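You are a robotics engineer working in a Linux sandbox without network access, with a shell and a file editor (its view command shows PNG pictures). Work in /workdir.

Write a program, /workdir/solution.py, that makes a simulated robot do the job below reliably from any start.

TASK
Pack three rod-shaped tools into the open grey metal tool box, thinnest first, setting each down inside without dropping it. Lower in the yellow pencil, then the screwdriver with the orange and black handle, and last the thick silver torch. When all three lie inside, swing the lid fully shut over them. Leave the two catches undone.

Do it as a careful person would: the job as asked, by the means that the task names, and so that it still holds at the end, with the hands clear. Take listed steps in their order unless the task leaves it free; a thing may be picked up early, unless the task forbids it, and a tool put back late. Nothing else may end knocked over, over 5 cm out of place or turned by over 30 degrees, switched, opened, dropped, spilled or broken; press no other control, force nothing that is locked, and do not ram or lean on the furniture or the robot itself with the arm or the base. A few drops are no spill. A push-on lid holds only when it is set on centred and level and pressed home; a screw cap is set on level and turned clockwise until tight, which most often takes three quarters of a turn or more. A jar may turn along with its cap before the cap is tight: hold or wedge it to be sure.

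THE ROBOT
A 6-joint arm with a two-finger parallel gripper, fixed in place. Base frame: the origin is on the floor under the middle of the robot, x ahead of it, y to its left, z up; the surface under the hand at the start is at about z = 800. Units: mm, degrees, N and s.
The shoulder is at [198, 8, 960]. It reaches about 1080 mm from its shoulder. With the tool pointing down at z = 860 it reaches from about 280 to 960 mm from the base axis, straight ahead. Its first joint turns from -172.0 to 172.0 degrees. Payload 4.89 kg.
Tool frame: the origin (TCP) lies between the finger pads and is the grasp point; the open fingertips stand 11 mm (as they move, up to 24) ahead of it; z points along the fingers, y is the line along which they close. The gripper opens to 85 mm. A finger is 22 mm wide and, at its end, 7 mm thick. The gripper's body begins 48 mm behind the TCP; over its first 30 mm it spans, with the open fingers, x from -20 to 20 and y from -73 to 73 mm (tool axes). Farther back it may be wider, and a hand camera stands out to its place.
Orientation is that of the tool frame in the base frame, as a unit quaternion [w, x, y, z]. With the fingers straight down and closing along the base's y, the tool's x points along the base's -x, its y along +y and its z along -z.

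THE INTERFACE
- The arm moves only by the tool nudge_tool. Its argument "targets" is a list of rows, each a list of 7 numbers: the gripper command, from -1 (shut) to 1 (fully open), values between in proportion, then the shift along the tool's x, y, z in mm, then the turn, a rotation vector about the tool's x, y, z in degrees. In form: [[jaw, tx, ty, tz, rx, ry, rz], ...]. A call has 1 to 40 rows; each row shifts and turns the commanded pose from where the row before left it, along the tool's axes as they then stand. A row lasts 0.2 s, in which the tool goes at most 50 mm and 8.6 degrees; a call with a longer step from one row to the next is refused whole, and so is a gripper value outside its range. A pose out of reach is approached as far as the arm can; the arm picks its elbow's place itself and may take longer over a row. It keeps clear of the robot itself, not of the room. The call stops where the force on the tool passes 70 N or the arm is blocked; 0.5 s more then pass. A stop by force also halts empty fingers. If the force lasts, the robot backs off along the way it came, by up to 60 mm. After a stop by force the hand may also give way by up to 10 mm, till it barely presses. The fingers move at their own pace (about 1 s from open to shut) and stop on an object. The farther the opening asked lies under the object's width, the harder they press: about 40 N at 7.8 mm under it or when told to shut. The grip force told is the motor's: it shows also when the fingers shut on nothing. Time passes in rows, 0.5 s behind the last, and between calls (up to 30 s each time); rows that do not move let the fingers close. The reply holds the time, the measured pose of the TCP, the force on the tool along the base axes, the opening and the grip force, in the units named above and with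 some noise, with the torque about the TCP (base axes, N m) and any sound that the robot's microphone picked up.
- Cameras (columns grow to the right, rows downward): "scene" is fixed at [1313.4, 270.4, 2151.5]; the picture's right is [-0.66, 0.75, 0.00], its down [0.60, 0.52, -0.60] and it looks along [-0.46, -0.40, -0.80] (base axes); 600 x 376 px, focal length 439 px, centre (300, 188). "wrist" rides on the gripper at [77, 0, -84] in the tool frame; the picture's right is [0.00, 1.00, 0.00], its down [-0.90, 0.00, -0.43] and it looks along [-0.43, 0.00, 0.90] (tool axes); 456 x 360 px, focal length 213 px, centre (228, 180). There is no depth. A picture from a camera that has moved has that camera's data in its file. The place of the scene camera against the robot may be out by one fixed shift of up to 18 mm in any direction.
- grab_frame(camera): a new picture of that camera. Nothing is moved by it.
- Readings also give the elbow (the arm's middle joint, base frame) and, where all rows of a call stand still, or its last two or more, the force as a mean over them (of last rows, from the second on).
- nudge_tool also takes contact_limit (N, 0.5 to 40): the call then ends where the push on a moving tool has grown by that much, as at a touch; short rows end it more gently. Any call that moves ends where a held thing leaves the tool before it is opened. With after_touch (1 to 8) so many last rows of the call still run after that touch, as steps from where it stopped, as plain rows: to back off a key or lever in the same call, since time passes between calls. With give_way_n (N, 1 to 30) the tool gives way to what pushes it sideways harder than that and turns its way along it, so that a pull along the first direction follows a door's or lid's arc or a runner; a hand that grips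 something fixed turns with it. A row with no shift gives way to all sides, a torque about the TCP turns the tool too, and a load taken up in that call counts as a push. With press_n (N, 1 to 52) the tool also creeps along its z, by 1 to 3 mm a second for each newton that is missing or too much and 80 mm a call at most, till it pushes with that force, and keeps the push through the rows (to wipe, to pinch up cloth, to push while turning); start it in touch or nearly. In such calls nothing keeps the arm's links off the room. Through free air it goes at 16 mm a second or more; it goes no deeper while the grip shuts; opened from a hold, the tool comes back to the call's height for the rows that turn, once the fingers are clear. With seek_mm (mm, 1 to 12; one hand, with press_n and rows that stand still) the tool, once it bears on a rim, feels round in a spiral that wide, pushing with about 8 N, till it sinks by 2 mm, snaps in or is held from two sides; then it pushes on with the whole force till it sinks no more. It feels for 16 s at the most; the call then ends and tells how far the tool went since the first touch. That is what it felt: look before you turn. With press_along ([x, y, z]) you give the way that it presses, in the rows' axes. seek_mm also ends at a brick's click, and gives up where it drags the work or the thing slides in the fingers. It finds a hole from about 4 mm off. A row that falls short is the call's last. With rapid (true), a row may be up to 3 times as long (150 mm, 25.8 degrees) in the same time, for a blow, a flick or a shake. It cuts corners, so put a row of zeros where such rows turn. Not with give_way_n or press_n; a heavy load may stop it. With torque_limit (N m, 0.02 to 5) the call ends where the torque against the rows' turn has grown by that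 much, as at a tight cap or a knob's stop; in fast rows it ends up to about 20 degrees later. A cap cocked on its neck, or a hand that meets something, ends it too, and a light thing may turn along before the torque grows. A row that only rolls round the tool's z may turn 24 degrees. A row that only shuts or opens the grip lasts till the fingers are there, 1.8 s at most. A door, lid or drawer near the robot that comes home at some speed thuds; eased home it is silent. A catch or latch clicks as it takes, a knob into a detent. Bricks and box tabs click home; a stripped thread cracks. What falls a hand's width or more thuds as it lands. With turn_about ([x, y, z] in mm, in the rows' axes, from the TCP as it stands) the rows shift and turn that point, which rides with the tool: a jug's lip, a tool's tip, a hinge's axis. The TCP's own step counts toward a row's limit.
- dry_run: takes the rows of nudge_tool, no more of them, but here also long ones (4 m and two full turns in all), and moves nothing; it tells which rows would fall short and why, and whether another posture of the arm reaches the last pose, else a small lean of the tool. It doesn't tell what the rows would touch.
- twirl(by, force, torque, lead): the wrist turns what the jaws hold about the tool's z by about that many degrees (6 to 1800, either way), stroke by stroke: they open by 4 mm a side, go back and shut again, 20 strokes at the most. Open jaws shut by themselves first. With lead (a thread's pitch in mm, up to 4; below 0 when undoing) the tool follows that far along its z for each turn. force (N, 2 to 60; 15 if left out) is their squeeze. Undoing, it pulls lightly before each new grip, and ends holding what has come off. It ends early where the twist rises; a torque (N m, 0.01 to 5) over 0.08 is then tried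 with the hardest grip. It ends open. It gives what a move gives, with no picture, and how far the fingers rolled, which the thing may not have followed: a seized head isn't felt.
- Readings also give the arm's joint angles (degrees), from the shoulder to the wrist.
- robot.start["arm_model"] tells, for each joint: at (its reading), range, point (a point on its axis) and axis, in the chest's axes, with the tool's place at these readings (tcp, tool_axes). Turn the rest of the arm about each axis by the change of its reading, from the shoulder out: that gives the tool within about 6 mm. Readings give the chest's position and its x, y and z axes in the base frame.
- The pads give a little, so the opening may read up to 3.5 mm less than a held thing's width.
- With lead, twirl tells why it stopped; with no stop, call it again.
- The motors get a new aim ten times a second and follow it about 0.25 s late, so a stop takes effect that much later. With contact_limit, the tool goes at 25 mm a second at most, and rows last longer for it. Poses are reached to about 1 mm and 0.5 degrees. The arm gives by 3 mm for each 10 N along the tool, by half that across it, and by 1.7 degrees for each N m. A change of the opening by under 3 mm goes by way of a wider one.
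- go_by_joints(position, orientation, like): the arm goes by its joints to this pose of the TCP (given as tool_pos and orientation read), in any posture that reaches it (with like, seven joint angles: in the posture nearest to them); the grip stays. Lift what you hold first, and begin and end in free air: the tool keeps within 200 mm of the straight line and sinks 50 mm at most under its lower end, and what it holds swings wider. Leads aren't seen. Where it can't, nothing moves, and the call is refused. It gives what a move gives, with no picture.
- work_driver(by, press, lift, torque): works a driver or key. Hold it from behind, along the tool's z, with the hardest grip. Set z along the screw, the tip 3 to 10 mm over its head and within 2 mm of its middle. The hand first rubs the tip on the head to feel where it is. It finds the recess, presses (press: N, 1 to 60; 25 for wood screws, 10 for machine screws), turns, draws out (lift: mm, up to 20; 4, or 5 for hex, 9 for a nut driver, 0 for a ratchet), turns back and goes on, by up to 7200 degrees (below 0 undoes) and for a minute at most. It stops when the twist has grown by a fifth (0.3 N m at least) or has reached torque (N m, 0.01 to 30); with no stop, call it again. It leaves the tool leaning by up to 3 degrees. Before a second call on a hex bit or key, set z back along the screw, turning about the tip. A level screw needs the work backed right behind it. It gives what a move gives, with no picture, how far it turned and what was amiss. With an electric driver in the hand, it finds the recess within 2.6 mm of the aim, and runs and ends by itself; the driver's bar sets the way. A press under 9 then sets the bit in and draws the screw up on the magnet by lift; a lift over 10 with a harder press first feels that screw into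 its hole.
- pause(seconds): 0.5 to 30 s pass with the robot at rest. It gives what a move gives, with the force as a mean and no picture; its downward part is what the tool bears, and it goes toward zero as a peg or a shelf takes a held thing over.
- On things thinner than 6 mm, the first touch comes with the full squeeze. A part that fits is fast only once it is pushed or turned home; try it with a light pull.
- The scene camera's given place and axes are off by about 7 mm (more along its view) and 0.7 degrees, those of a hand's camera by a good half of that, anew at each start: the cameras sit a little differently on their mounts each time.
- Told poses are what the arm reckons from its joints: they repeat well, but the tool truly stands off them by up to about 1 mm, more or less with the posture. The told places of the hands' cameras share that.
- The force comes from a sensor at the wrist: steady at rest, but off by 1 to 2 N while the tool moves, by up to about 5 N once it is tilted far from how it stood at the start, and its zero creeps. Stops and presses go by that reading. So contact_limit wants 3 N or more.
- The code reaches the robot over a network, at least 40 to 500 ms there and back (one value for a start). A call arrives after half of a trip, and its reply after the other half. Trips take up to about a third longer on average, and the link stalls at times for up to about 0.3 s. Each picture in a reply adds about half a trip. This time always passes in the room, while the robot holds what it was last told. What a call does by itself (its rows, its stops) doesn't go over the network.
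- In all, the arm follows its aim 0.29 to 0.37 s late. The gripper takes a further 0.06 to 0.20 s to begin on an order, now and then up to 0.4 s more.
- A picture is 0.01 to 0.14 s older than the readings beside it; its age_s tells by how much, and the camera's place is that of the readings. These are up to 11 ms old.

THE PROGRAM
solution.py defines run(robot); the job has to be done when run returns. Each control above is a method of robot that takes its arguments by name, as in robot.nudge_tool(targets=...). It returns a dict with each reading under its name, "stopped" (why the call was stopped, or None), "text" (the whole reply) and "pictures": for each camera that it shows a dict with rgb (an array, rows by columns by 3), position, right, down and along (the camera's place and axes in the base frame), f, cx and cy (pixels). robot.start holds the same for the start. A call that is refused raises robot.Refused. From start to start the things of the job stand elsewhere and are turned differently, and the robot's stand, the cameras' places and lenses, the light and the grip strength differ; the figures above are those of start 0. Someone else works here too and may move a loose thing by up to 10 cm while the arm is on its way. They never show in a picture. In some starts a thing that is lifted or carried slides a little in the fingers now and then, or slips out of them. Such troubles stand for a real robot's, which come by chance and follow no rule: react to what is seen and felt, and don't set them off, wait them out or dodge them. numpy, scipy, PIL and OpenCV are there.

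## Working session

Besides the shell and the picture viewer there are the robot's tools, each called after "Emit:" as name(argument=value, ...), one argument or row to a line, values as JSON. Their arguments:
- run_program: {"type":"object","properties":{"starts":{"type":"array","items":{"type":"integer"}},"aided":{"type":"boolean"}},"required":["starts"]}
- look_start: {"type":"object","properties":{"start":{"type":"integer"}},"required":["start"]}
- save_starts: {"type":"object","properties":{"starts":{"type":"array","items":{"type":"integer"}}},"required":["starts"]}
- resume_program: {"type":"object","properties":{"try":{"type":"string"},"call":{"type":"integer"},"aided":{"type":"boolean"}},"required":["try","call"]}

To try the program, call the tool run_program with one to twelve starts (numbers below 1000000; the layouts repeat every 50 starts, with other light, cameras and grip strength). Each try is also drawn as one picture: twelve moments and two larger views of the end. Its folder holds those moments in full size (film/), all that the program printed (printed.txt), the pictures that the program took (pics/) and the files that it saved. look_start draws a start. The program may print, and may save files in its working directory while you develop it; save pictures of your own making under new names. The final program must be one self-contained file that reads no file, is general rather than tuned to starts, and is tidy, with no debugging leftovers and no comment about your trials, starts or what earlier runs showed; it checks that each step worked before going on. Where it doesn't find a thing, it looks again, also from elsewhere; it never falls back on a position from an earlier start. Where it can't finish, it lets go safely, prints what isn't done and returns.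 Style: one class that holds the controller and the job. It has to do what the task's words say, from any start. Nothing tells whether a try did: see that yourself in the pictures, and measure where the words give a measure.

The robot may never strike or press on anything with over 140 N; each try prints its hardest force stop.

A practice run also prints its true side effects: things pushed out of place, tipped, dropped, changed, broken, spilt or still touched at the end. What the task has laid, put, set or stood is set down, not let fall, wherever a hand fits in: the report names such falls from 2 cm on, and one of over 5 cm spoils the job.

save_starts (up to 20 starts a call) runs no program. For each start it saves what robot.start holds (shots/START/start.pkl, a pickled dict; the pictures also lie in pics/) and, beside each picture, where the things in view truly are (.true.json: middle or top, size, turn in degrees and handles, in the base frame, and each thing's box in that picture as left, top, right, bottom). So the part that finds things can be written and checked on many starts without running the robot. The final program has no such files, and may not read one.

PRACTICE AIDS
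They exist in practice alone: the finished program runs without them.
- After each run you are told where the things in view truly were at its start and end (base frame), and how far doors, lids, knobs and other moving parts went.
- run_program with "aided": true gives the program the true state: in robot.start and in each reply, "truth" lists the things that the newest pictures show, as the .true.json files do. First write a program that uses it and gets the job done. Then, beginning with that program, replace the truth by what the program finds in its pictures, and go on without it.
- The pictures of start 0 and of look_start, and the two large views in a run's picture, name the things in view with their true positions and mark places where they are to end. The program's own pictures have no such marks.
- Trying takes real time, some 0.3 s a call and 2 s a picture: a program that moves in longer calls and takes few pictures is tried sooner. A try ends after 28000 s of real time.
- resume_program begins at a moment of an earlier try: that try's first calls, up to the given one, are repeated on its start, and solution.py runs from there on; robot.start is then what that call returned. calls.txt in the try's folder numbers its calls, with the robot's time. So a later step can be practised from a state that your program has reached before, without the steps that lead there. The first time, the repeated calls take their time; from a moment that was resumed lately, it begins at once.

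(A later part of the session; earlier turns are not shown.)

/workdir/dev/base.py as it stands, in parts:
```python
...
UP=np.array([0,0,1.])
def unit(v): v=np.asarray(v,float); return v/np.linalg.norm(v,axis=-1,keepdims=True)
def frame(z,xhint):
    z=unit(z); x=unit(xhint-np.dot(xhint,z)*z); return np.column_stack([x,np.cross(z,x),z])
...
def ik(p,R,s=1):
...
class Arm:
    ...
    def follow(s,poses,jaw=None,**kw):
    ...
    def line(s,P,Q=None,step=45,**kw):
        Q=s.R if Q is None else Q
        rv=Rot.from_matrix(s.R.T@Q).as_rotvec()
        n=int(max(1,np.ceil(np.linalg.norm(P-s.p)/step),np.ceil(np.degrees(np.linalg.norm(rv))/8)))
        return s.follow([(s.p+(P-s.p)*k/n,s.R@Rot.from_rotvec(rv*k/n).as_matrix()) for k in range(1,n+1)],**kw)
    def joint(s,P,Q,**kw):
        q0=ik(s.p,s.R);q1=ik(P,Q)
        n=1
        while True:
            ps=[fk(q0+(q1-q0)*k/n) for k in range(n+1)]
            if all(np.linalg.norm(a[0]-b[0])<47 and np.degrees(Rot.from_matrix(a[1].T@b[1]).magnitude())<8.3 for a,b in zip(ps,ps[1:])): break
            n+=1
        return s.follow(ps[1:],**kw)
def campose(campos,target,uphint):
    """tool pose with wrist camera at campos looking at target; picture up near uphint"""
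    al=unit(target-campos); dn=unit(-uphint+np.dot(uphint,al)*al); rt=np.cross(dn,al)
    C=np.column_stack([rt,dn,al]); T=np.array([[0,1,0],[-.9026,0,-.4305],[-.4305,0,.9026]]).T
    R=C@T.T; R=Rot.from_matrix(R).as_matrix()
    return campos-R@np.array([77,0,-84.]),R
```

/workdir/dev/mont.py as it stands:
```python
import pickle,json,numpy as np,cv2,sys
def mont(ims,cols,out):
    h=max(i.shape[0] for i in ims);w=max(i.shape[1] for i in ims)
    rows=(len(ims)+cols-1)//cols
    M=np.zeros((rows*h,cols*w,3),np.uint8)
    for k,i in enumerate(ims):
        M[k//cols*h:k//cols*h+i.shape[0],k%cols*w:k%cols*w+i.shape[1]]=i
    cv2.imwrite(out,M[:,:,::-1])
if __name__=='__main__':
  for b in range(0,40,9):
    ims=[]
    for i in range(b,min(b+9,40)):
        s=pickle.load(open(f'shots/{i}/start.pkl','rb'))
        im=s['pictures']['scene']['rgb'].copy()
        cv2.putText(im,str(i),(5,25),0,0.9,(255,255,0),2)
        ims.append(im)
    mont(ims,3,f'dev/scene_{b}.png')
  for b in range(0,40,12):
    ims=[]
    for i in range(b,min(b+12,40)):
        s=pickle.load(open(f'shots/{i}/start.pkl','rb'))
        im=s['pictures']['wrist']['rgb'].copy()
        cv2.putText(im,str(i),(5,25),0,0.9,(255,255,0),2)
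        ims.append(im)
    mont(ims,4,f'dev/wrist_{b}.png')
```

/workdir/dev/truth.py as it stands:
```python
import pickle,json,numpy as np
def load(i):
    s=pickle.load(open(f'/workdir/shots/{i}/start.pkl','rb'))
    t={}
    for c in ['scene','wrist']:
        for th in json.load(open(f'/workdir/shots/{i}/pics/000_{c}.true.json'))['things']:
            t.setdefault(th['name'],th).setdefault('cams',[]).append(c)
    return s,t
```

View /workdir/dev/v.png

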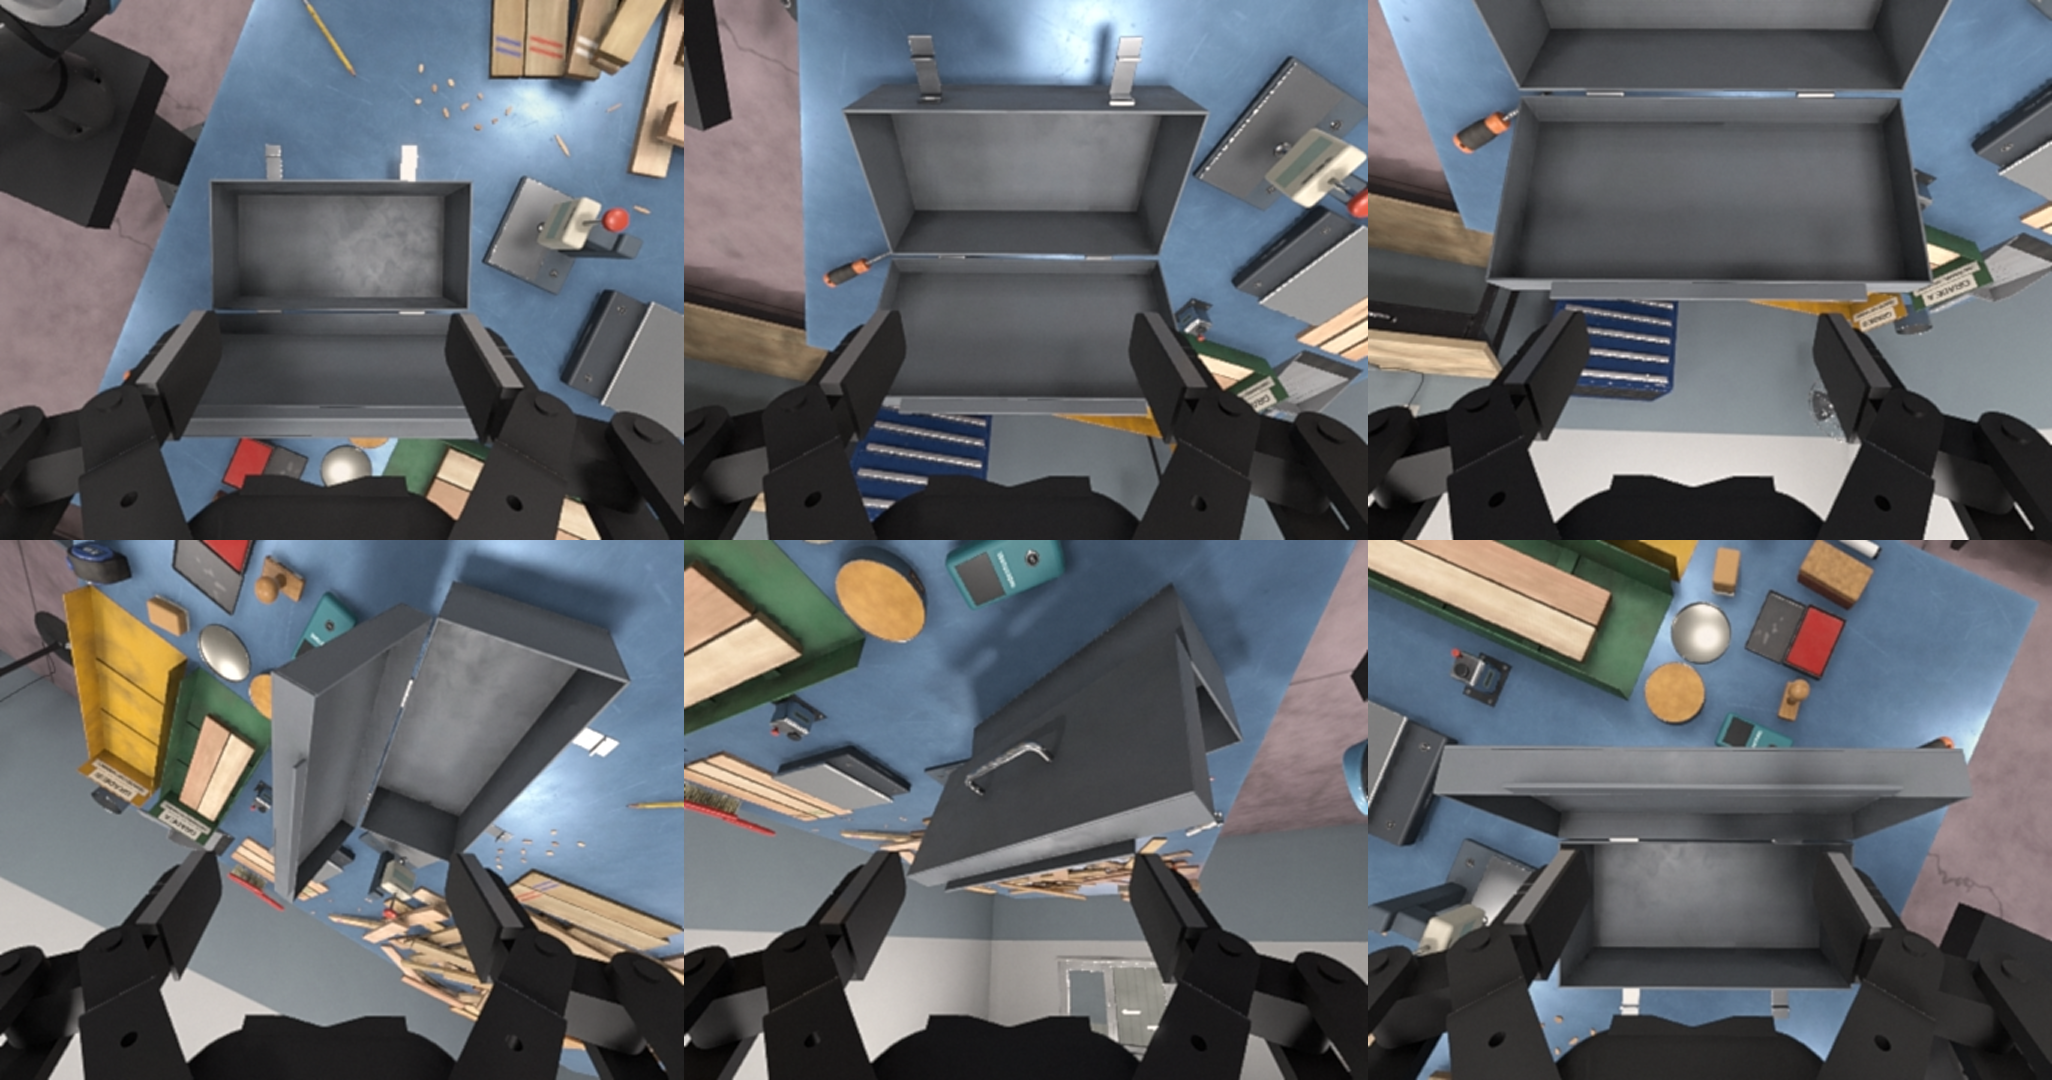

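```bash
cd /workdir; cat > dev/tri.py <<'E'
import pickle,numpy as np
P=pickle.load(open('runs/004_start6/pics.pkl','rb'))
c=np.array([630,-52,800.]);y=np.arctan2(-0.92,0.395);y=np.radians(-66.7);R=np.array([[np.cos(y),np.sin(y),0],[-np.sin(y),np.cos(y),0],[0,0,1]])
def ray(X,Y):
    k=int(Y//540)*3+int(X//684);p=P[k];u=(X%684+.5)/1.5;v=(Y%540+.5)/1.5
    d=p['along']+p['right']*(u-p['cx'])/p['f']+p['down']*(v-p['cy'])/p['f']
    return R@(p['position']-c),R@d/np.linalg.norm(d)
def tri(n,*pts):
    A=0;b=0
    rs=[ray(*p) for p in pts]
    for o,d in rs: M=np.eye(3)-np.outer(d,d);A=A+M;b=b+M@o
    x=np.linalg.solve(A,b)
    a=np.radians(105); e=np.array([-np.cos(a),0,np.sin(a)]); n_=np.array([np.sin(a),0,np.cos(a)]); q=x-[101.5,0,130]
    print(n,x.round(1),'lid',np.round([q@e,q@n_],1),[round(np.linalg.norm(np.cross(x-o,d)),1) for o,d in rs])
tri('rim FL',(210,181),(845,111),(629,680))
tri('rim FR',(471,183),(1208,112),(1559,987))
tri('rim BL',(214,310),(891,254),(1521,89),(438,617))
tri('rim BR',(469,310),(1160,255),(1903,89),(1560,841))
tri('lid rim L',(1488,279),(314,695),(1206,792),(1968,798))
tri('lid rim R',(1931,281),(1434,794))
tri('lid top L',(273,671),(1197,792),(1963,750))
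tri('lid top L2',(1197,792),(1963,750))
tri('lid top R',(908,874),(1444,746))
tri('lip L tip',(1551,298),(304,759),(1135,840),(1900,790))
tri('lip L tip',(1551,298),(1135,840))
tri('lip R tip',(1866,299),(946,889),(1506,786))
tri('catch L tip',(273,145),(921,37))
tri('catch R tip',(409,145),(1131,37))
tri('floor FL',(238,194),(588,668))
tri('floor BR',(444,297),(1137,211))
tri('gauge knob',(616,219),(1362,205))
tri('gauge knob',(616,219),(389,915))
E
python3 dev/tri.py; python3 -c "
import pickle,sys,cv2; sys.path.insert(0,'dev')
from mont import mont
P=pickle.load(open('runs/004_start6/pics.pkl','rb'))
z=lambda k,x,y:cv2.resize(P[k]['rgb'][y:y+150,x:x+220],None,fx=4,fy=4,interpolation=cv2.INTER_CUBIC)
mont([z(4,140,100),z(3,150,50)],2,'dev/v.png')"
```

```text
rim FL [-103.6 -201.1  119.5] lid [ -63.2 -195.4] [np.float64(5.5), np.float64(0.8), np.float64(5.2)]
rim FR [-100.5  204.7  113.1] lid [ -68.6 -190.7] [np.float64(5.2), np.float64(2.0), np.float64(5.4)]
rim BL [  96.9 -203.3  118.7] lid [-12.1  -1.5] [np.float64(4.1), np.float64(2.7), np.float64(2.5), np.float64(5.2)]
rim BR [102.2 204.9 112.4] lid [-16.8   5.2] [np.float64(6.1), np.float64(2.5), np.float64(0.6), np.float64(4.8)]
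lid rim L [ 161.4 -201.8  308.2] lid [187.6  11.8] [np.float64(6.5), np.float64(5.3), np.float64(10.1), np.float64(4.5)]
lid rim R [163.3 206.4 313.6] lid [193.3  12.2] [np.float64(3.3), np.float64(3.3)]
lid top L [ 195.6 -201.5  309.4] lid [197.6  44.4] [np.float64(1.9), np.float64(1.8), np.float64(0.5)]
lid top L2 [ 195.5 -200.2  310.6] lid [198.8  44.1] [np.float64(0.2), np.float64(0.2)]
lid top R [197.1 205.8 304.3] lid [193.1  47.2] [np.float64(5.2), np.float64(5.2)]
lip L tip [ 164.1 -143.8  324.1] lid [203.7  10.2] [np.float64(5.1), np.float64(2.9), np.float64(4.1), np.float64(1.0)]
lip L tip [ 172.5 -147.5  325. ] lid [206.7  18.2] [np.float64(3.1), np.float64(3.1)]
lip R tip [166.3 141.9 328.8] lid [208.8  11.2] [np.float64(1.3), np.float64(2.3), np.float64(3.0)]
catch L tip [-168.1 -108.6  100.3] lid [ -98.4 -252.8] [np.float64(1.7), np.float64(1.7)]
catch R tip [-166.8  106.1  101.3] lid [ -97.2 -251.8] [np.float64(0.2), np.float64(0.2)]
floor FL [ -91.7 -178.7   56.9] lid [-120.6 -167.7] [np.float64(8.0), np.float64(8.0)]
floor BR [ 91.3 195.3   4.6] lid [-123.8   22.6] [np.float64(0.8), np.float64(0.8)]
gauge knob [-36.9 342.9 211.7] lid [  43.1 -154.8] [np.float64(2.7), np.float64(2.7)]
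gauge knob [-32.9 353.5 205.3] lid [  37.9 -149.3] [np.float64(6.0), np.float64(6.0)]
```

View /workdir/dev/v.png

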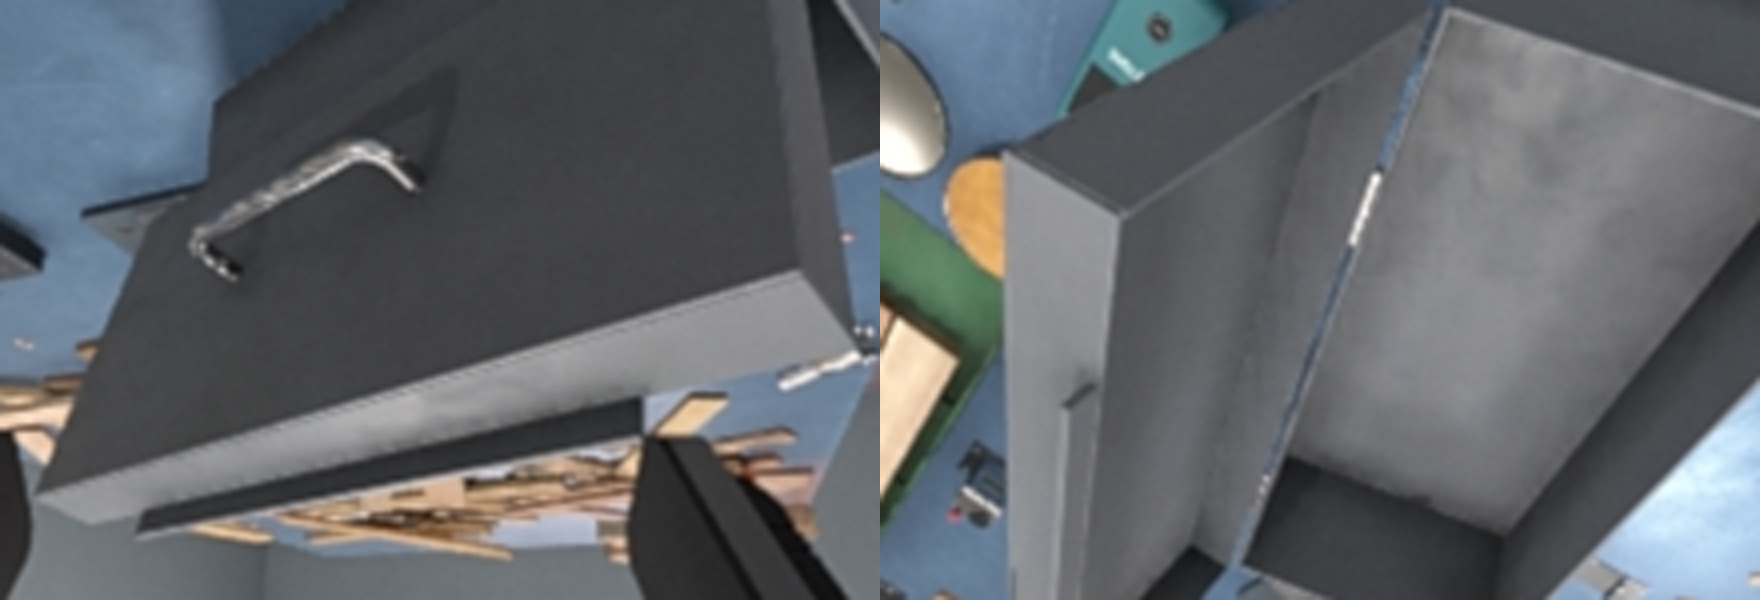

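```bash
cd /workdir; cat > dev/ba.py <<'E'
import pickle,numpy as np
from scipy.optimize import least_squares
from scipy.spatial.transform import Rotation as Rot
P=pickle.load(open('runs/004_start6/pics.pkl','rb'))
print([p['age_s'] for p in P])
c=np.array([630,-52,800.]);y=np.radians(-66.7);R=np.array([[np.cos(y),np.sin(y),0],[-np.sin(y),np.cos(y),0],[0,0,1]])
obs={'rim FL':[(210,181),(845,111),(629,680)],'rim FR':[(471,183),(1208,112),(1559,987)],'rim BL':[(214,310),(891,254),(1521,89),(440,618)],'rim BR':[(469,310),(1160,255),(1903,89),(1560,841)],
'lid rim L':[(1488,279),(314,695),(1213,825),(1968,798)],'lid rim R':[(1931,281),(1434,794),(930,887)],'lid top L':[(273,671),(1195,792),(1963,750)],'lid top R':[(908,874),(1444,746)],
'lip L tip':[(1551,298),(295,763),(1135,840)],'lip R tip':[(1866,299),(946,889),(1506,786)],'catch L':[(273,145),(921,37)],'catch R':[(409,145),(1131,37)],'floor BR':[(444,297),(1137,211),(373,791)],'floor FR':[(444,196),(459,826)],'knob':[(616,219),(1362,205),(389,915)],'stamp':[(267,590),(1798,692)],'disc':[(880,600),(1674,692)]}
def cam(k,m):
    p=P[k];C=np.column_stack([p['right'],p['down'],p['along']])
    return R@(p['position']+C@m[:3]-c),R@C@Rot.from_rotvec(np.radians(m[3:6])).as_matrix()
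def solve(m):
    out={};res=[]
    for n,pts in obs.items():
        A=0;b=0;rs=[]
        for X,Y in pts:
            k=int(Y//540)*3+int(X//684);u=(X%684+.5)/1.5;v=(Y%540+.5)/1.5
            o,C=cam(k,m);xy=np.array([u-228,v-180])/(212.8*(1+m[6]));xy=xy*(1+m[7]*(xy@xy));d=C@np.array([*xy,1]);d/=np.linalg.norm(d)
            M=np.eye(3)-np.outer(d,d);A=A+M;b=b+M@o;rs.append((o,d))
        x=np.linalg.solve(A,b);out[n]=x
        for o,d in rs: res+=list(np.cross(x-o,d)/np.linalg.norm(x-o)*213)
    return out,np.array(res)
for free in [6,7,8]:
    f=lambda z:np.r_[z,np.zeros(8-free)]
    r=least_squares(lambda z:solve(f(z))[1],np.zeros(free),loss='soft_l1')
    out,res=solve(f(r.x));print(r.x.round(3),res.std())
    if free!=7:
      for n,x in out.items():
        a=np.radians(105); e=np.array([-np.cos(a),0,np.sin(a)]); n_=np.array([np.sin(a),0,np.cos(a)]); q=x-[101.5,0,130]
        print(n,x.round(1),'lid',np.round([q@e,q@n_],1))
E
python3 dev/ba.py
```

```text
[0.095, 0.099, 0.085, 0.092, 0.093, 0.089]
[ 2.185e+00  5.885e+00 -9.350e-01 -1.000e-03  1.100e-01 -6.380e-01] 0.6393409861306918
rim FL [ -98.7 -200.3  125.4] lid [ -56.3 -192.2]
rim FR [-99.3 198.6 126. ] lid [ -55.8 -192.9]
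rim BL [  98.7 -199.6  127.6] lid [-3.1 -2.1]
rim BR [ 98.4 201.  124.6] lid [-6.  -1.6]
lid rim L [ 154.9 -197.9  323.7] lid [200.9   1.4]
lid rim R [153.2 198.5 323.2] lid [200.  -0.]
lid top L [ 191.4 -200.3  314.1] lid [201.1  39.2]
lid top R [190.5 202.  310.3] lid [197.2  39.3]
lip L tip [ 164.9 -142.3  332.2] lid [211.7   8.9]
lip R tip [160.1 139.5 335.2] lid [213.4   3.5]
catch L [-162.5 -109.5   97.8] lid [ -99.4 -246.6]
catch R [-163.5  107.8   98.8] lid [ -98.7 -247.9]
floor BR [ 94.4 197.7  15.1] lid [-112.8   22.9]
floor FR [-94.8 184.4  39.3] lid [-138.5 -166.1]
knob [-34.4 348.3 210.9] lid [  42.9 -152.2]
stamp [ 330.1 -143.2   57.8] lid [-10.6 239.5]
disc [342.7  56.8  17.7] lid [-46.1 262.1]
[ 2.146e+00  6.045e+00  4.870e-01  3.600e-02  1.190e-01 -6.430e-01
 -5.000e-03] 0.638347784683974
[ 2.184e+00  6.113e+00 -1.441e+00  4.000e-02  1.160e-01 -6.470e-01
 -3.000e-03 -5.000e-03] 0.6368756892290097
rim FL [ -98.9 -200.6  125.5] lid [ -56.2 -192.4]
rim FR [-99.7 199.  125.9] lid [ -56.1 -193.3]
rim BL [  98.7 -200.1  127.3] lid [-3.3 -2. ]
rim BR [ 98.4 201.7 124.2] lid [-6.4 -1.5]
lid rim L [ 154.9 -198.3  323.8] lid [201.    1.4]
lid rim R [153.2 198.9 323.3] lid [ 2.001e+02 -1.000e-01]
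lid top L [ 191.5 -200.7  314.2] lid [201.2  39.3]
lid top R [190.6 202.4 310.4] lid [197.3  39.4]
lip L tip [ 164.9 -142.7  332.4] lid [211.9   8.8]
lip R tip [160.  139.9 335.4] lid [213.5   3.4]
catch L [-162.9 -109.5   98.6] lid [ -98.7 -247.3]
catch R [-163.9  107.9   99.7] lid [ -98.  -248.5]
floor BR [ 94.5 198.7  13.7] lid [-114.2   23.3]
floor FR [-95.8 185.4  37.7] lid [-140.2 -166.7]
knob [-34.6 347.9 211.2] lid [  43.2 -152.5]
stamp [ 330.7 -143.7   57.6] lid [-10.7 240.1]
disc [343.3  56.8  17.6] lid [-46.  262.6]
```

```bash
cd /workdir; cat > dev/exp2.py <<'E'
def run(robot):
    a=Arm(robot)
    T=a.truth; L=T['tool box lid']; piv=np.array(L['pivot'],float)
    y=np.radians(-66.7); X=np.array([np.cos(y),np.sin(y),0]); Y=np.cross(UP,X)
    def lid(th,r,h):
        t=np.radians(th); e=-np.cos(t)*X+np.sin(t)*UP; n=np.sin(t)*X+np.cos(t)*UP
        return piv+r*e+h*n-100*Y*1,e,n
    def ang():
        o=robot.grab_frame(camera='scene'); return [t['now'] for t in o['truth'] if t['name']=='tool box lid']
    def pose(th,r,h):
        p,e,n=lid(th,r,h); return p,frame(-e,-Y)
    for th in [105,90,75,60,45,30]:
        q=ik(*pose(th,210,5)); print(th,q)
    a.joint(*pose(105,290,5),jaw=-0.3)
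    robot.grab_frame(camera='wrist')
    a.line(*pose(105,226,5))
    robot.grab_frame(camera='wrist')
    o=robot.pause(seconds=1); print('free',o['force'])
    a.follow([(a.p,a.R)],jaw=-1); print(a.o['text'])
    robot.grab_frame(camera='wrist')
    th=105
    for to in [95,85,75,60,45]:
        a.follow([pose(t,226,5) for t in np.linspace(th,to,6)[1:]]); th=to
        o=robot.pause(seconds=1); f=np.array(o['force']); _,e,n=lid(th,0,0); print(th,'held',ang(),'F e,n',f@e,f@n,o['ft_torque'],o['finger_gap'])
        a.follow([(a.p,a.R)],jaw=-0.5)
        o=robot.pause(seconds=1); f=np.array(o['force']);print(th,'open',ang(),'F e,n',f@e,f@n,o['ft_torque'],o['finger_gap'])
        robot.grab_frame(camera='wrist')
        a.follow([(a.p,a.R)],jaw=-1)
    a.follow([(a.p,a.R)],jaw=-0.5)
    o=a.line(*pose(45,290,5)); print(o['text'])
    o=robot.pause(seconds=2); print(o['text'],ang())
E
cat dev/base.py dev/exp2.py > solution.py
```

```text
(no output)
```

Emit:
run_program(
  starts=[6],
  aided=true,
)

```text
start 6: the program ran to its end; ended at 62 s after 51 calls; force stops 0; side effects: none; picture: runs/005_start6/film.png
truly, at the start (base frame, mm): pencil middle [452.0, 296.0, 804.0], turned -32.0 degrees; tool box middle [630.0, -52.0, 866.0], turned -67.0 degrees; cross screwdriver middle [423.0, -375.0, 815.0], turned 49.0 degrees; torch middle [378.0, 677.0, 822.0], turned -119.0 degrees; tool box lid middle [694.0, -198.0, 1025.0], turned to 105.0 degrees (shut 0.0, open 105.0)
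truly, at the end (base frame, mm): pencil middle [452.0, 296.0, 804.0], turned -32.0 degrees; tool box middle [630.0, -51.0, 866.0], turned -67.0 degrees; cross screwdriver middle [423.0, -375.0, 815.0], turned 49.0 degrees; torch middle [378.0, 677.0, 822.0], turned -119.0 degrees; tool box lid middle [628.0, -47.0, 962.0], turned to -0.0 degrees (shut 0.0, open 105.0); right tool box catch middle [477.0, 25.0, 891.0], turned to 80.0 degrees (shut 0.0, open 80.0); left tool box catch middle [679.0, 112.0, 891.0], turned to 80.0 degrees (shut 0.0, open 80.0)
truly, parts that move: tool box lid turns from 0 (shut) to 105 (open) degrees: 105 at the start, -0 to 105 on the way, -0 at the end; right tool box catch turns from 0 (shut) to 80 (open) degrees: 80 at the start, 80 to 80 on the way, 80 at the end; meter on key slides from 0 (shut) to 2 (open) mm: -0 at the start, -0 to -0 on the way, -0 at the end; left tool box catch turns from 0 (shut) to 80 (open) degrees: 80 at the start, 80 to 80 on the way, 80 at the end
5 [-25.94974035  -3.5915132   98.88513951 106.7680863   99.72663271
 -50.2293008 ]
60 [-15.58611062  -8.93657392 112.20553549 123.19179276 112.90458572
 -42.96162885]
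45 [ -4.16223906  -8.0955612  123.71453453 140.37642053 128.86050291
 -36.3162128 ]
30 [  5.94613416   1.03527557 132.59875694 160.95594271 145.75151438
 -32.00513252]
free [0.0, 0.5, 1.1]
time_s: 10.1
tool_pos: [602.1, -241.6, 1147.5]
orientation: [-0.029, -0.201, 0.971, 0.13]
force: [-4.4, 3.8, 0.7]
mean force: [-2.21, 2.44, 1.1]
ft_torque: [0.11, -0.05, 0.05]
finger_gap: 4.0
finger_force: 28.1
joint angles: [-39.9, 19.5, 0.0, 64.0, 69.7, 83.3, -64.1]
elbow: [172.9, -86.1, 1361.1]
joints allow a turn about the tool's z of: [240.0, -110.0]
chest position: [-0.1, -0.1, 960.0]
chest axes: [[1.0, 0.0, 0.0001], [0.0, 1.0, -0.0001], [-0.0001, 0.0001, 1.0]]
95 held [95.7] F e,n 0.42436261995636115 1.4083729677370846 [0.04, 0.12, 0.02] 4.0
95 open [98.1] F e,n 0.4740887235435008 1.976744932550619 [0.02, 0.07, 0.02] 21.1
85 held [85.8] F e,n 2.091248463475671 1.3390898248774692 [0.12, 0.08, 0.03] 4.0
85 open [88.1] F e,n 0.07104485667007715 1.4826962215528068 [0.06, 0.02, 0.01] 21.1
75 held [75.4] F e,n 3.022596547323578 1.0833666911062148 [0.11, 0.08, 0.04] 4.0
75 open [77.6] F e,n -0.4637460485197616 1.3443534843694247 [0.12, 0.06, 0.0] 20.9
60 held [60.4] F e,n -0.7323748732838474 -0.33148950928555804 [0.01, 0.05, 0.03] 4.0
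60 open [58.4] F e,n 0.8399458046857508 -0.4548288093200448 [0.05, 0.0, 0.01] 20.9
45 held [45.4] F e,n 0.5915948116381269 -0.5915948116381267 [0.22, -0.05, 0.1] 4.0
45 open [43.1] F e,n 1.4971924021411143 -1.2143496896664951 [0.1, -0.01, 0.03] 20.9
time_s: 58.4
tool_pos: [498.7, 0.7, 1139.0]
orientation: [0.078, -0.187, 0.904, -0.376]
force: [0.4, -0.7, -0.7]
ft_torque: [0.02, -0.04, 0.01]
finger_gap: 20.9
finger_force: 0.0
joint angles: [3.6, -12.9, 0.0, 117.2, 123.0, 131.8, -27.0]
elbow: [-35.0, 0.8, 1373.9]
joints allow a turn about the tool's z of: [200.0, -140.0]
chest position: [0.0, -0.2, 960.0]
chest axes: [[1.0, 0.0, 0.0], [0.0, 1.0, 0.0], [0.0, 0.0, 1.0]]
heard: thud
time_s: 61.1
tool_pos: [498.7, 0.6, 1138.7]
orientation: [0.077, -0.187, 0.905, -0.375]
force: [0.5, -1.1, -0.6]
mean force: [0.35, -0.79, -0.47]
ft_torque: [0.08, -0.02, 0.02]
finger_gap: 20.9
finger_force: 0.1
joint angles: [3.6, -12.9, 0.0, 117.1, 123.0, 131.7, -27.0]
elbow: [-35.0, 0.8, 1373.9]
chest position: [0.0, -0.2, 960.0]
chest axes: [[1.0, 0.0, 0.0], [0.0, 1.0, 0.0], [0.0, 0.0, 1.0]] [-0.0]
```

View /workdir/runs/005_start6/film.png

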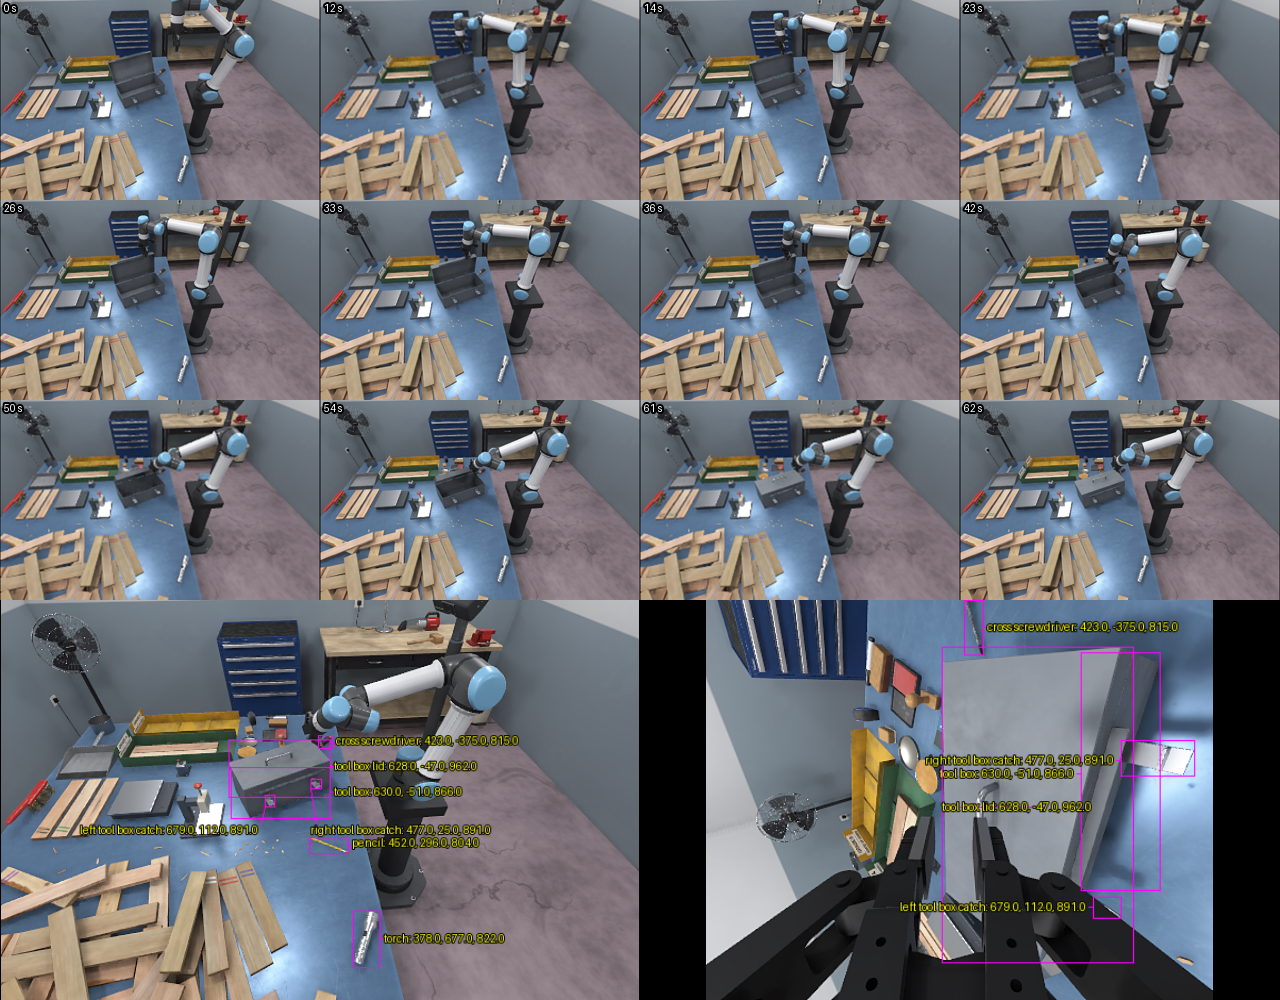

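```bash
cd /workdir; cat > dev/exp3.py <<'E'
def run(robot):
    a=Arm(robot)
    T=a.truth; S=robot.start['pictures']['scene']; pics={}
    def snap(n,c):
        robot.pause(seconds=0.5); o=robot.grab_frame(camera=c); pics[n]=(o['pictures'][c],a.mp,a.mR,o['truth'])
    P=S['position']+S['along']*520
    for k,(x,jaw) in enumerate([(-S['right'],1),(S['along'],1),(S['along'],-1)]):
        Q=frame(S['down'],x); print(ik(P,Q)); a.joint(P,Q,jaw=jaw); robot.pause(seconds=1.5); snap(f'hand{k}','scene')
    for n in ['pencil','torch','cross screwdriver']:
        t=T[n]; c=np.array(t['centre'],float); y=np.radians(t['yaw']); u=np.array([np.cos(y),np.sin(y),0]); v=np.cross(UP,u)
        if v@c>0: v=-v
        P,Q=campose(c+UP*210+v*20,c-v*40,v+UP)
        print(n,ik(P,Q)); H=P.copy(); H[2]=1230
        a.joint(H,Q,jaw=1); a.line(P,Q); snap(n,'wrist'); a.line(H,Q)
    b=T['tool box']; c=np.array(b['centre'],float); c[2]=800
    y=np.radians(b['yaw']); X=np.array([np.cos(y),np.sin(y),0]); Y=np.cross(UP,X)
    W=lambda x,y,z: c+x*X+y*Y+z*UP
    for k,(cp,tg,u) in enumerate([((260,-280,400),(200,0,210),X),((260,0,480),(200,0,210),X),((330,-100,380),(180,0,210),X-Y*2)]):
        P,Q=campose(W(*cp),W(*tg),unit(u+UP*0.5)); q=ik(P,Q); print(q)
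        if q is None or abs(q[5])>172 or q[2]<10: continue
        a.line(a.p+UP*100); a.joint(P+UP*100,Q); a.line(P,Q); snap(f'handle{k}','wrist')
    pickle.dump(pics,open('pics.pkl','wb'))
E
cat dev/base.py dev/exp3.py > solution.py
```

```text
(no output)
```

Emit:
run_program(
  starts=[10],
  aided=true,
)

```text
start 10: the program crashed; ended at 0 s after 0 calls; force stops 0; side effects: none; picture: runs/006_start10/film.png
truly, at the start (base frame, mm): pencil middle [284.0, 375.0, 804.0], turned -38.0 degrees; tool box middle [561.0, 285.0, 866.0], turned -39.0 degrees; cross screwdriver middle [853.0, 66.0, 815.0], turned 117.0 degrees; torch middle [385.0, 429.0, 822.0], turned -83.0 degrees; tool box lid middle [685.0, 184.0, 1025.0], turned to 105.0 degrees (shut 0.0, open 105.0)
truly, at the end (base frame, mm): pencil middle [284.0, 375.0, 804.0], turned -38.0 degrees; tool box middle [561.0, 285.0, 866.0], turned -39.0 degrees; cross screwdriver middle [853.0, 66.0, 815.0], turned 117.0 degrees; torch middle [385.0, 429.0, 822.0], turned -83.0 degrees; tool box lid middle [685.0, 184.0, 1025.0], turned to 105.0 degrees (shut 0.0, open 105.0)
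truly, parts that move: tool box lid turns from 0 (shut) to 105 (open) degrees: 105 at the start, 105 to 105 on the way, 105 at the end
None
Traceback (most recent call last):
  File "solution.py", line 75, in run
    Q=frame(S['down'],x); print(ik(P,Q)); a.joint(P,Q,jaw=jaw); robot.pause(seconds=1.5); snap(f'hand{k}','scene')
                                          ~~~~~~~^^^^^^^^^^^^^
  File "solution.py", line 58, in joint
    ps=[fk(q0+(q1-q0)*k/n) for k in range(n+1)]
               ~~^~~
TypeError: unsupported operand type(s) for -: 'NoneType' and 'float'
```

```bash
cd /workdir; python3 -c "
exec(open('dev/base.py').read())
import sys; sys.path.insert(0,'dev')
from truth import load
for i in range(60):
    s,t=load(i); S=s['pictures']['scene']
    for D in range(400,900,25):
        P=S['position']+S['along']*D-S['right']*0
        ok=[]
        for z in [S['right'],-S['right'],S['down']]:
            q=ik(P+z*70,frame(z,S['along']))
            if q is not None and q[2]>15 and 20<q[4]<160 and P[2]>1280 and q[2]<140: ok.append(q.round(0))
        if ok:
            if D/S['f']<1.25: print(i,D,round(D/S['f'],2),P.round(),ok)
            break
"
```

```text
1 525 1.15 [ 651. -286. 1673.] [array([-51.,  27.,  27., 143.,  30.,  41.])]
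2 400 1.09 [ 796.   64. 1405.] [array([  3.,  31.,  63., 183., 130., -50.]), array([-14.,  30.,  33.,  81.,  54., -60.])]
9 525 1.18 [ 892.    5. 1479.] [array([ -3.,  48.,  22., 160., 121., -36.])]
10 550 1.22 [ 768.  420. 1413.] [array([ 16.,  41.,  19.,  99.,  66., -27.])]
11 400 1.01 [  34.  664. 1652.] [array([ 90.,  28.,  28., 146., 126., -38.])]
13 400 0.99 [-138.  499. 1672.] [array([111.,  11.,  49., 150., 137., -49.])]
14 500 1.07 [ 483. -680. 1542.] [array([-72.,  36.,  28., 140.,  70.,  -5.])]
17 400 1.24 [ 236.  428. 1618.] [array([ 39., -14.,  82., 158.,  58., -33.])]
24 400 1.08 [ 391. -536. 1576.] [array([-85.,  14.,  61., 165.,  29.,  32.]), array([-60.,  23.,  28.,  94., 133.,  36.])]
27 550 1.16 [ 898.   54. 1328.] [array([ -7.,  46.,  17.,  91.,  80., -18.])]
34 400 0.88 [ 688. -132. 1547.] [array([-38.,  14.,  65., 169.,  31.,  28.]), array([-13.,  21.,  39., 106., 137.,  35.])]
36 400 1.03 [ 755.    4. 1630.] [array([-22.,  26.,  35., 151.,  39.,  27.])]
43 450 0.9 [ 286.  651. 1615.] [array([ 71.,  38.,  18., 146., 143., -47.])]
49 575 1.2 [-235. -627. 1479.] [array([-121.,   30.,   22.,   82.,  112.,   33.])]
50 400 1.02 [ 359. -634. 1383.] [array([-88.,  23.,  77., 190.,  32.,  50.]), array([-69.,  23.,  49., 100., 120.,  44.])]
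```

```bash
cd /workdir; sed -i "s/P=S\['position'\]+S\['along'\]\*520/P=S['position']+S['along']*430+S['down']*70/; s/\[(-S\['right'\],1),(S\['along'\],1),(S\['along'\],-1)\]/[(S['along'],1),(S['along'],-1),(-S['right'],-1),(-S['along'],0)]/" dev/exp3.py; sed -i "s/        if v@c>0: v=-v/        if v@c>0: v=-v/" dev/exp3.py; python3 - <<'E'
exec(open('/workdir/dev/base.py').read())
import sys; sys.path.insert(0,'/workdir/dev')
from truth import load
s,t=load(34); S=s['pictures']['scene']; P=S['position']+S['along']*430+S['down']*70
for x in [S['along'],S['right'],-S['right'],-S['along']]: print(ik(P,frame(S['down'],x)))
for n in ['pencil','torch','cross screwdriver']:
        tt=t[n]; c=np.array(tt['centre'],float); y=np.radians(tt['yaw']); u=np.array([np.cos(y),np.sin(y),0]); v=np.cross(UP,u)
        if v@c>0: v=-v
        P,Q=campose(c+UP*210+v*20,c-v*40,v+UP); H=P.copy(); H[2]=1230; print(ik(P,Q),ik(H,Q))
E
cat dev/base.py dev/exp3.py > solution.py
```

```text
[-11.31228861  17.25983542  48.12128033 110.96591197 138.08726849
  36.09331942]
[-11.31228861  17.25983542  48.12128033 110.96591197 138.08726849
 126.09490715]
[-11.31228861  17.25983542  48.12128033 110.96591197 138.08726849
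 -53.90509285]
[ -11.31228861   17.25983542   48.12128033  110.96591197  138.08726849
 -143.90668058]
[  8.65621082  16.12887151 104.17693629 112.58550774  95.64470706
 -35.96260873] [  8.65621082  10.66577961  63.88542228  66.83090183  95.64470706
 -35.96260873]
None None
[-22.10685899   4.2009542  117.97746857 118.12610603  98.65889921
 -64.79994183] [-22.10685899  -2.4740779   79.03481131  72.50841667  98.65889921
 -64.79994183]
```

Emit:
run_program(
  starts=[34],
  aided=true,
)

```text
start 34: the program crashed; ended at 37 s after 21 calls; force stops 0; side effects: none; picture: runs/007_start34/film.png
truly, at the start (base frame, mm): pencil middle [531.0, 158.0, 804.0], turned 135.0 degrees; tool box middle [743.0, 124.0, 866.0], turned 4.0 degrees; cross screwdriver middle [479.0, -106.0, 815.0], turned -47.0 degrees; torch middle [500.0, 726.0, 822.0], turned 2.0 degrees; tool box lid middle [902.0, 135.0, 1025.0], turned to 105.0 degrees (shut 0.0, open 105.0)
truly, at the end (base frame, mm): pencil middle [531.0, 158.0, 804.0], turned 135.0 degrees; tool box middle [743.0, 124.0, 866.0], turned 4.0 degrees; cross screwdriver middle [479.0, -106.0, 815.0], turned -47.0 degrees; torch middle [500.0, 726.0, 822.0], turned 2.0 degrees; tool box lid middle [902.0, 135.0, 1025.0], turned to 105.0 degrees (shut 0.0, open 105.0); left tool box catch middle [605.0, 225.0, 891.0], turned to 80.0 degrees (shut 0.0, open 80.0); right tool box catch middle [620.0, 5.0, 891.0], turned to 80.0 degrees (shut 0.0, open 80.0)
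truly, parts that move: tool box lid turns from 0 (shut) to 105 (open) degrees: 105 at the start, 105 to 105 on the way, 105 at the end; left tool box catch turns from 0 (shut) to 80 (open) degrees: 80 at the start, 80 to 80 on the way, 80 at the end; right tool box catch turns from 0 (shut) to 80 (open) degrees: 80 at the start, 80 to 80 on the way, 80 at the end
[-11.31228861  17.25983542  48.12128033 110.96591197 138.08726849
  36.09331942]
[-11.31228861  17.25983542  48.12128033 110.96591197 138.08726849
  36.09331942]
[-11.31228861  17.25983542  48.12128033 110.96591197 138.08726849
 -53.90509285]
[ -11.31228861   17.25983542   48.12128033  110.96591197  138.08726849
 -143.90668058]
pencil [  8.65621082  16.12887151 104.17693629 112.58550774  95.64470706
 -35.96260873]
torch None
Traceback (most recent call last):
  File "solution.py", line 81, in run
    a.joint(H,Q,jaw=1); a.line(P,Q); snap(n,'wrist'); a.line(H,Q)
    ~~~~~~~^^^^^^^^^^^
  File "solution.py", line 58, in joint
    ps=[fk(q0+(q1-q0)*k/n) for k in range(n+1)]
               ~~^~~
TypeError: unsupported operand type(s) for -: 'NoneType' and 'float'
```

```bash
cd /workdir; ls runs/007_start34/pics; python3 -c "
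import sys,cv2,glob; sys.path.insert(0,'dev')
from mont import mont
F=sorted(glob.glob('runs/007_start34/pics/*scene.png'))[1:]
mont([cv2.resize((255*(cv2.imread(f)[40:300,190:410,::-1]/255)**.6).astype('uint8'),None,fx=2,fy=2,interpolation=cv2.INTER_CUBIC) for f in F],4,'dev/v.png')"
sed -i "s/for k,(x,jaw) in enumerate(.*/for k,(x,jaw) in enumerate([]):/; s/        if v@c>0: v=-v/        if v@c>0: v=-v\n        if ik(*campose(c+UP*210+v*20,c-v*40,v+UP)) is None: continue/; s/H\[2\]=1230/H[2]=1200/" dev/exp3.py; cat dev/base.py dev/exp3.py > solution.py
```

```text
000_scene.json
000_scene.png
000_wrist.json
000_wrist.png
005_scene.json
005_scene.png
010_scene.json
010_scene.png
015_scene.json
015_scene.png
020_scene.json
020_scene.png
025_wrist.json
025_wrist.png
```

View /workdir/dev/v.png

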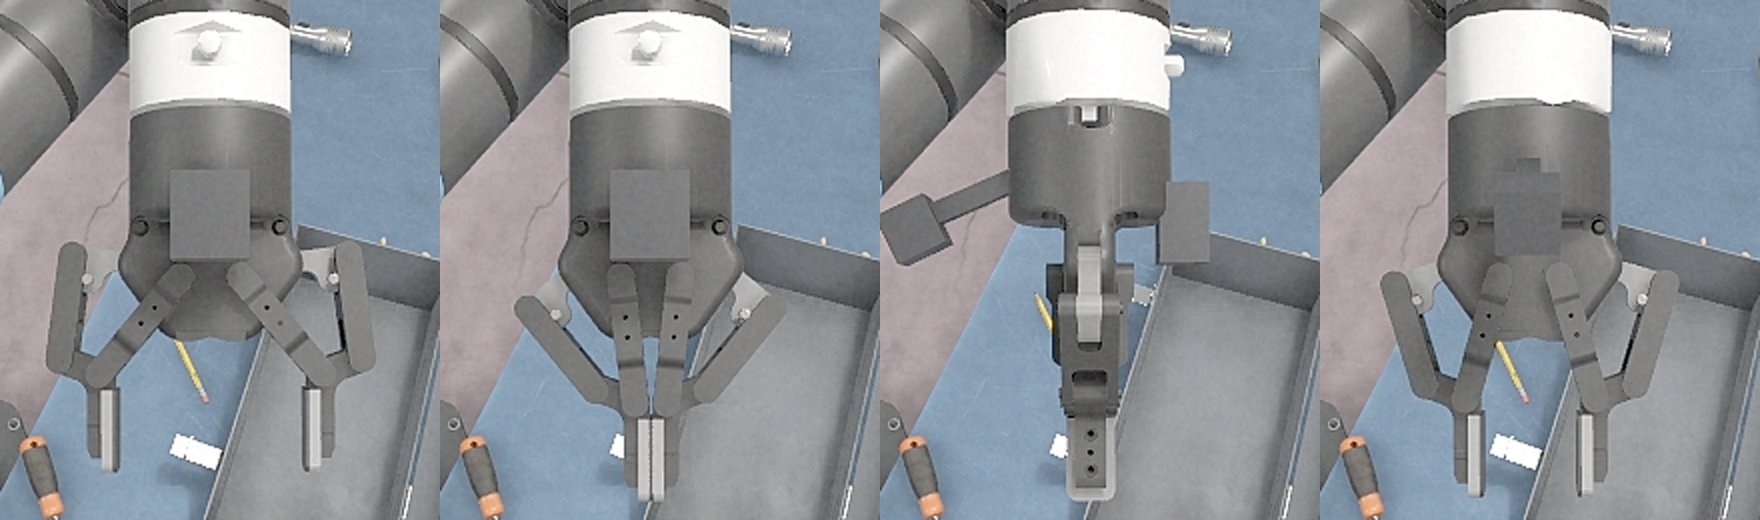

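Emit:
run_program(
  starts=[6],
  aided=true,
)

```text
start 6: the program ran to its end; ended at 55 s after 26 calls; force stops 0; side effects: none; picture: runs/008_start6/film.png
truly, at the start (base frame, mm): pencil middle [452.0, 296.0, 804.0], turned -32.0 degrees; tool box middle [630.0, -52.0, 866.0], turned -67.0 degrees; cross screwdriver middle [423.0, -375.0, 815.0], turned 49.0 degrees; torch middle [378.0, 677.0, 822.0], turned -119.0 degrees; tool box lid middle [694.0, -198.0, 1025.0], turned to 105.0 degrees (shut 0.0, open 105.0)
truly, at the end (base frame, mm): pencil middle [452.0, 296.0, 804.0], turned -32.0 degrees; tool box middle [630.0, -52.0, 866.0], turned -67.0 degrees; cross screwdriver middle [423.0, -375.0, 815.0], turned 49.0 degrees; torch middle [378.0, 677.0, 822.0], turned -119.0 degrees; tool box lid middle [694.0, -198.0, 1025.0], turned to 105.0 degrees (shut 0.0, open 105.0); meter on key middle [628.0, -320.0, 825.0], slid to -0.0 (shut 0.0, open 2.0); moisture meter middle [660.0, -320.0, 813.0], turned -90.0 degrees; tin of wax middle [815.0, -340.0, 814.0], turned -90.0 degrees; rubber stamp middle [630.0, -410.0, 839.0], turned -82.0 degrees
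truly, parts that move: tool box lid turns from 0 (shut) to 105 (open) degrees: 105 at the start, 105 to 105 on the way, 105 at the end; left tool box catch turns from 0 (shut) to 80 (open) degrees: 80 at the start, 80 to 80 on the way, 80 at the end; right tool box catch turns from 0 (shut) to 80 (open) degrees: 80 at the start, 80 to 80 on the way, 80 at the end; meter on key slides from 0 (shut) to 2 (open) mm: -0 at the start, -0 to -0 on the way, -0 at the end
pencil [ 26.3877704   15.73858654 104.57404639 112.15588955  94.99085989
 -31.25614989]
torch [ 48.20523981  37.84523072  69.49850506 105.20914653  80.68569379
  77.03133163]
cross screwdriver [-58.08351525  19.28655639  97.59400541 107.74115186  92.79465705
 -16.86010565]
[-73.5772864   -3.49915825 122.15927821 136.49531196  24.4199565
 169.49764151]
[ -28.57001237   21.32191902   62.37732594   93.92688714   98.0192427
 -142.28882499]
None
```

```bash
cd /workdir; cat > dev/o1.py <<'E'
import pickle,sys,cv2,numpy as np; sys.path.insert(0,'dev')
from mont import mont
P=pickle.load(open('runs/008_start6/pics.pkl','rb'))
def proj(p,X):
    d=X-p['position']; z=d@p['along']; return (p['cx']+p['f']*(d@p['right'])/z-.5).astype('f4'),(p['cy']+p['f']*(d@p['down'])/z-.5).astype('f4')
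ims=[]
for n in ['pencil','cross screwdriver','torch']:
    p,_,_,T=P[n]; t=[t for t in T if t['name']==n][0]; c=np.array(t['centre']); y=np.radians(t['yaw']); u=np.array([np.cos(y),np.sin(y),0]); v=np.array([-u[1],u[0],0])
    a,b=np.meshgrid(np.arange(-120,120,.25),np.arange(-35,35,.25))
    im=cv2.remap(p['rgb'],*proj(p,c+a[...,None]*u+b[...,None]*v),cv2.INTER_CUBIC)
    for x in range(-120,120,10): cv2.line(im,((x+120)*4,0),((x+120)*4,20 if x%50==0 else 8),(255,255,0))
    ims.append(im)
L=np.vstack(ims)
Rr=np.vstack([cv2.resize(P[k][0]['rgb'],(532,420)) for k in ['handle0','handle1']])
cv2.imwrite('dev/v.png',np.hstack([L,Rr])[:,:,::-1])
E
python3 dev/o1.py
```

```text
(no output)
```

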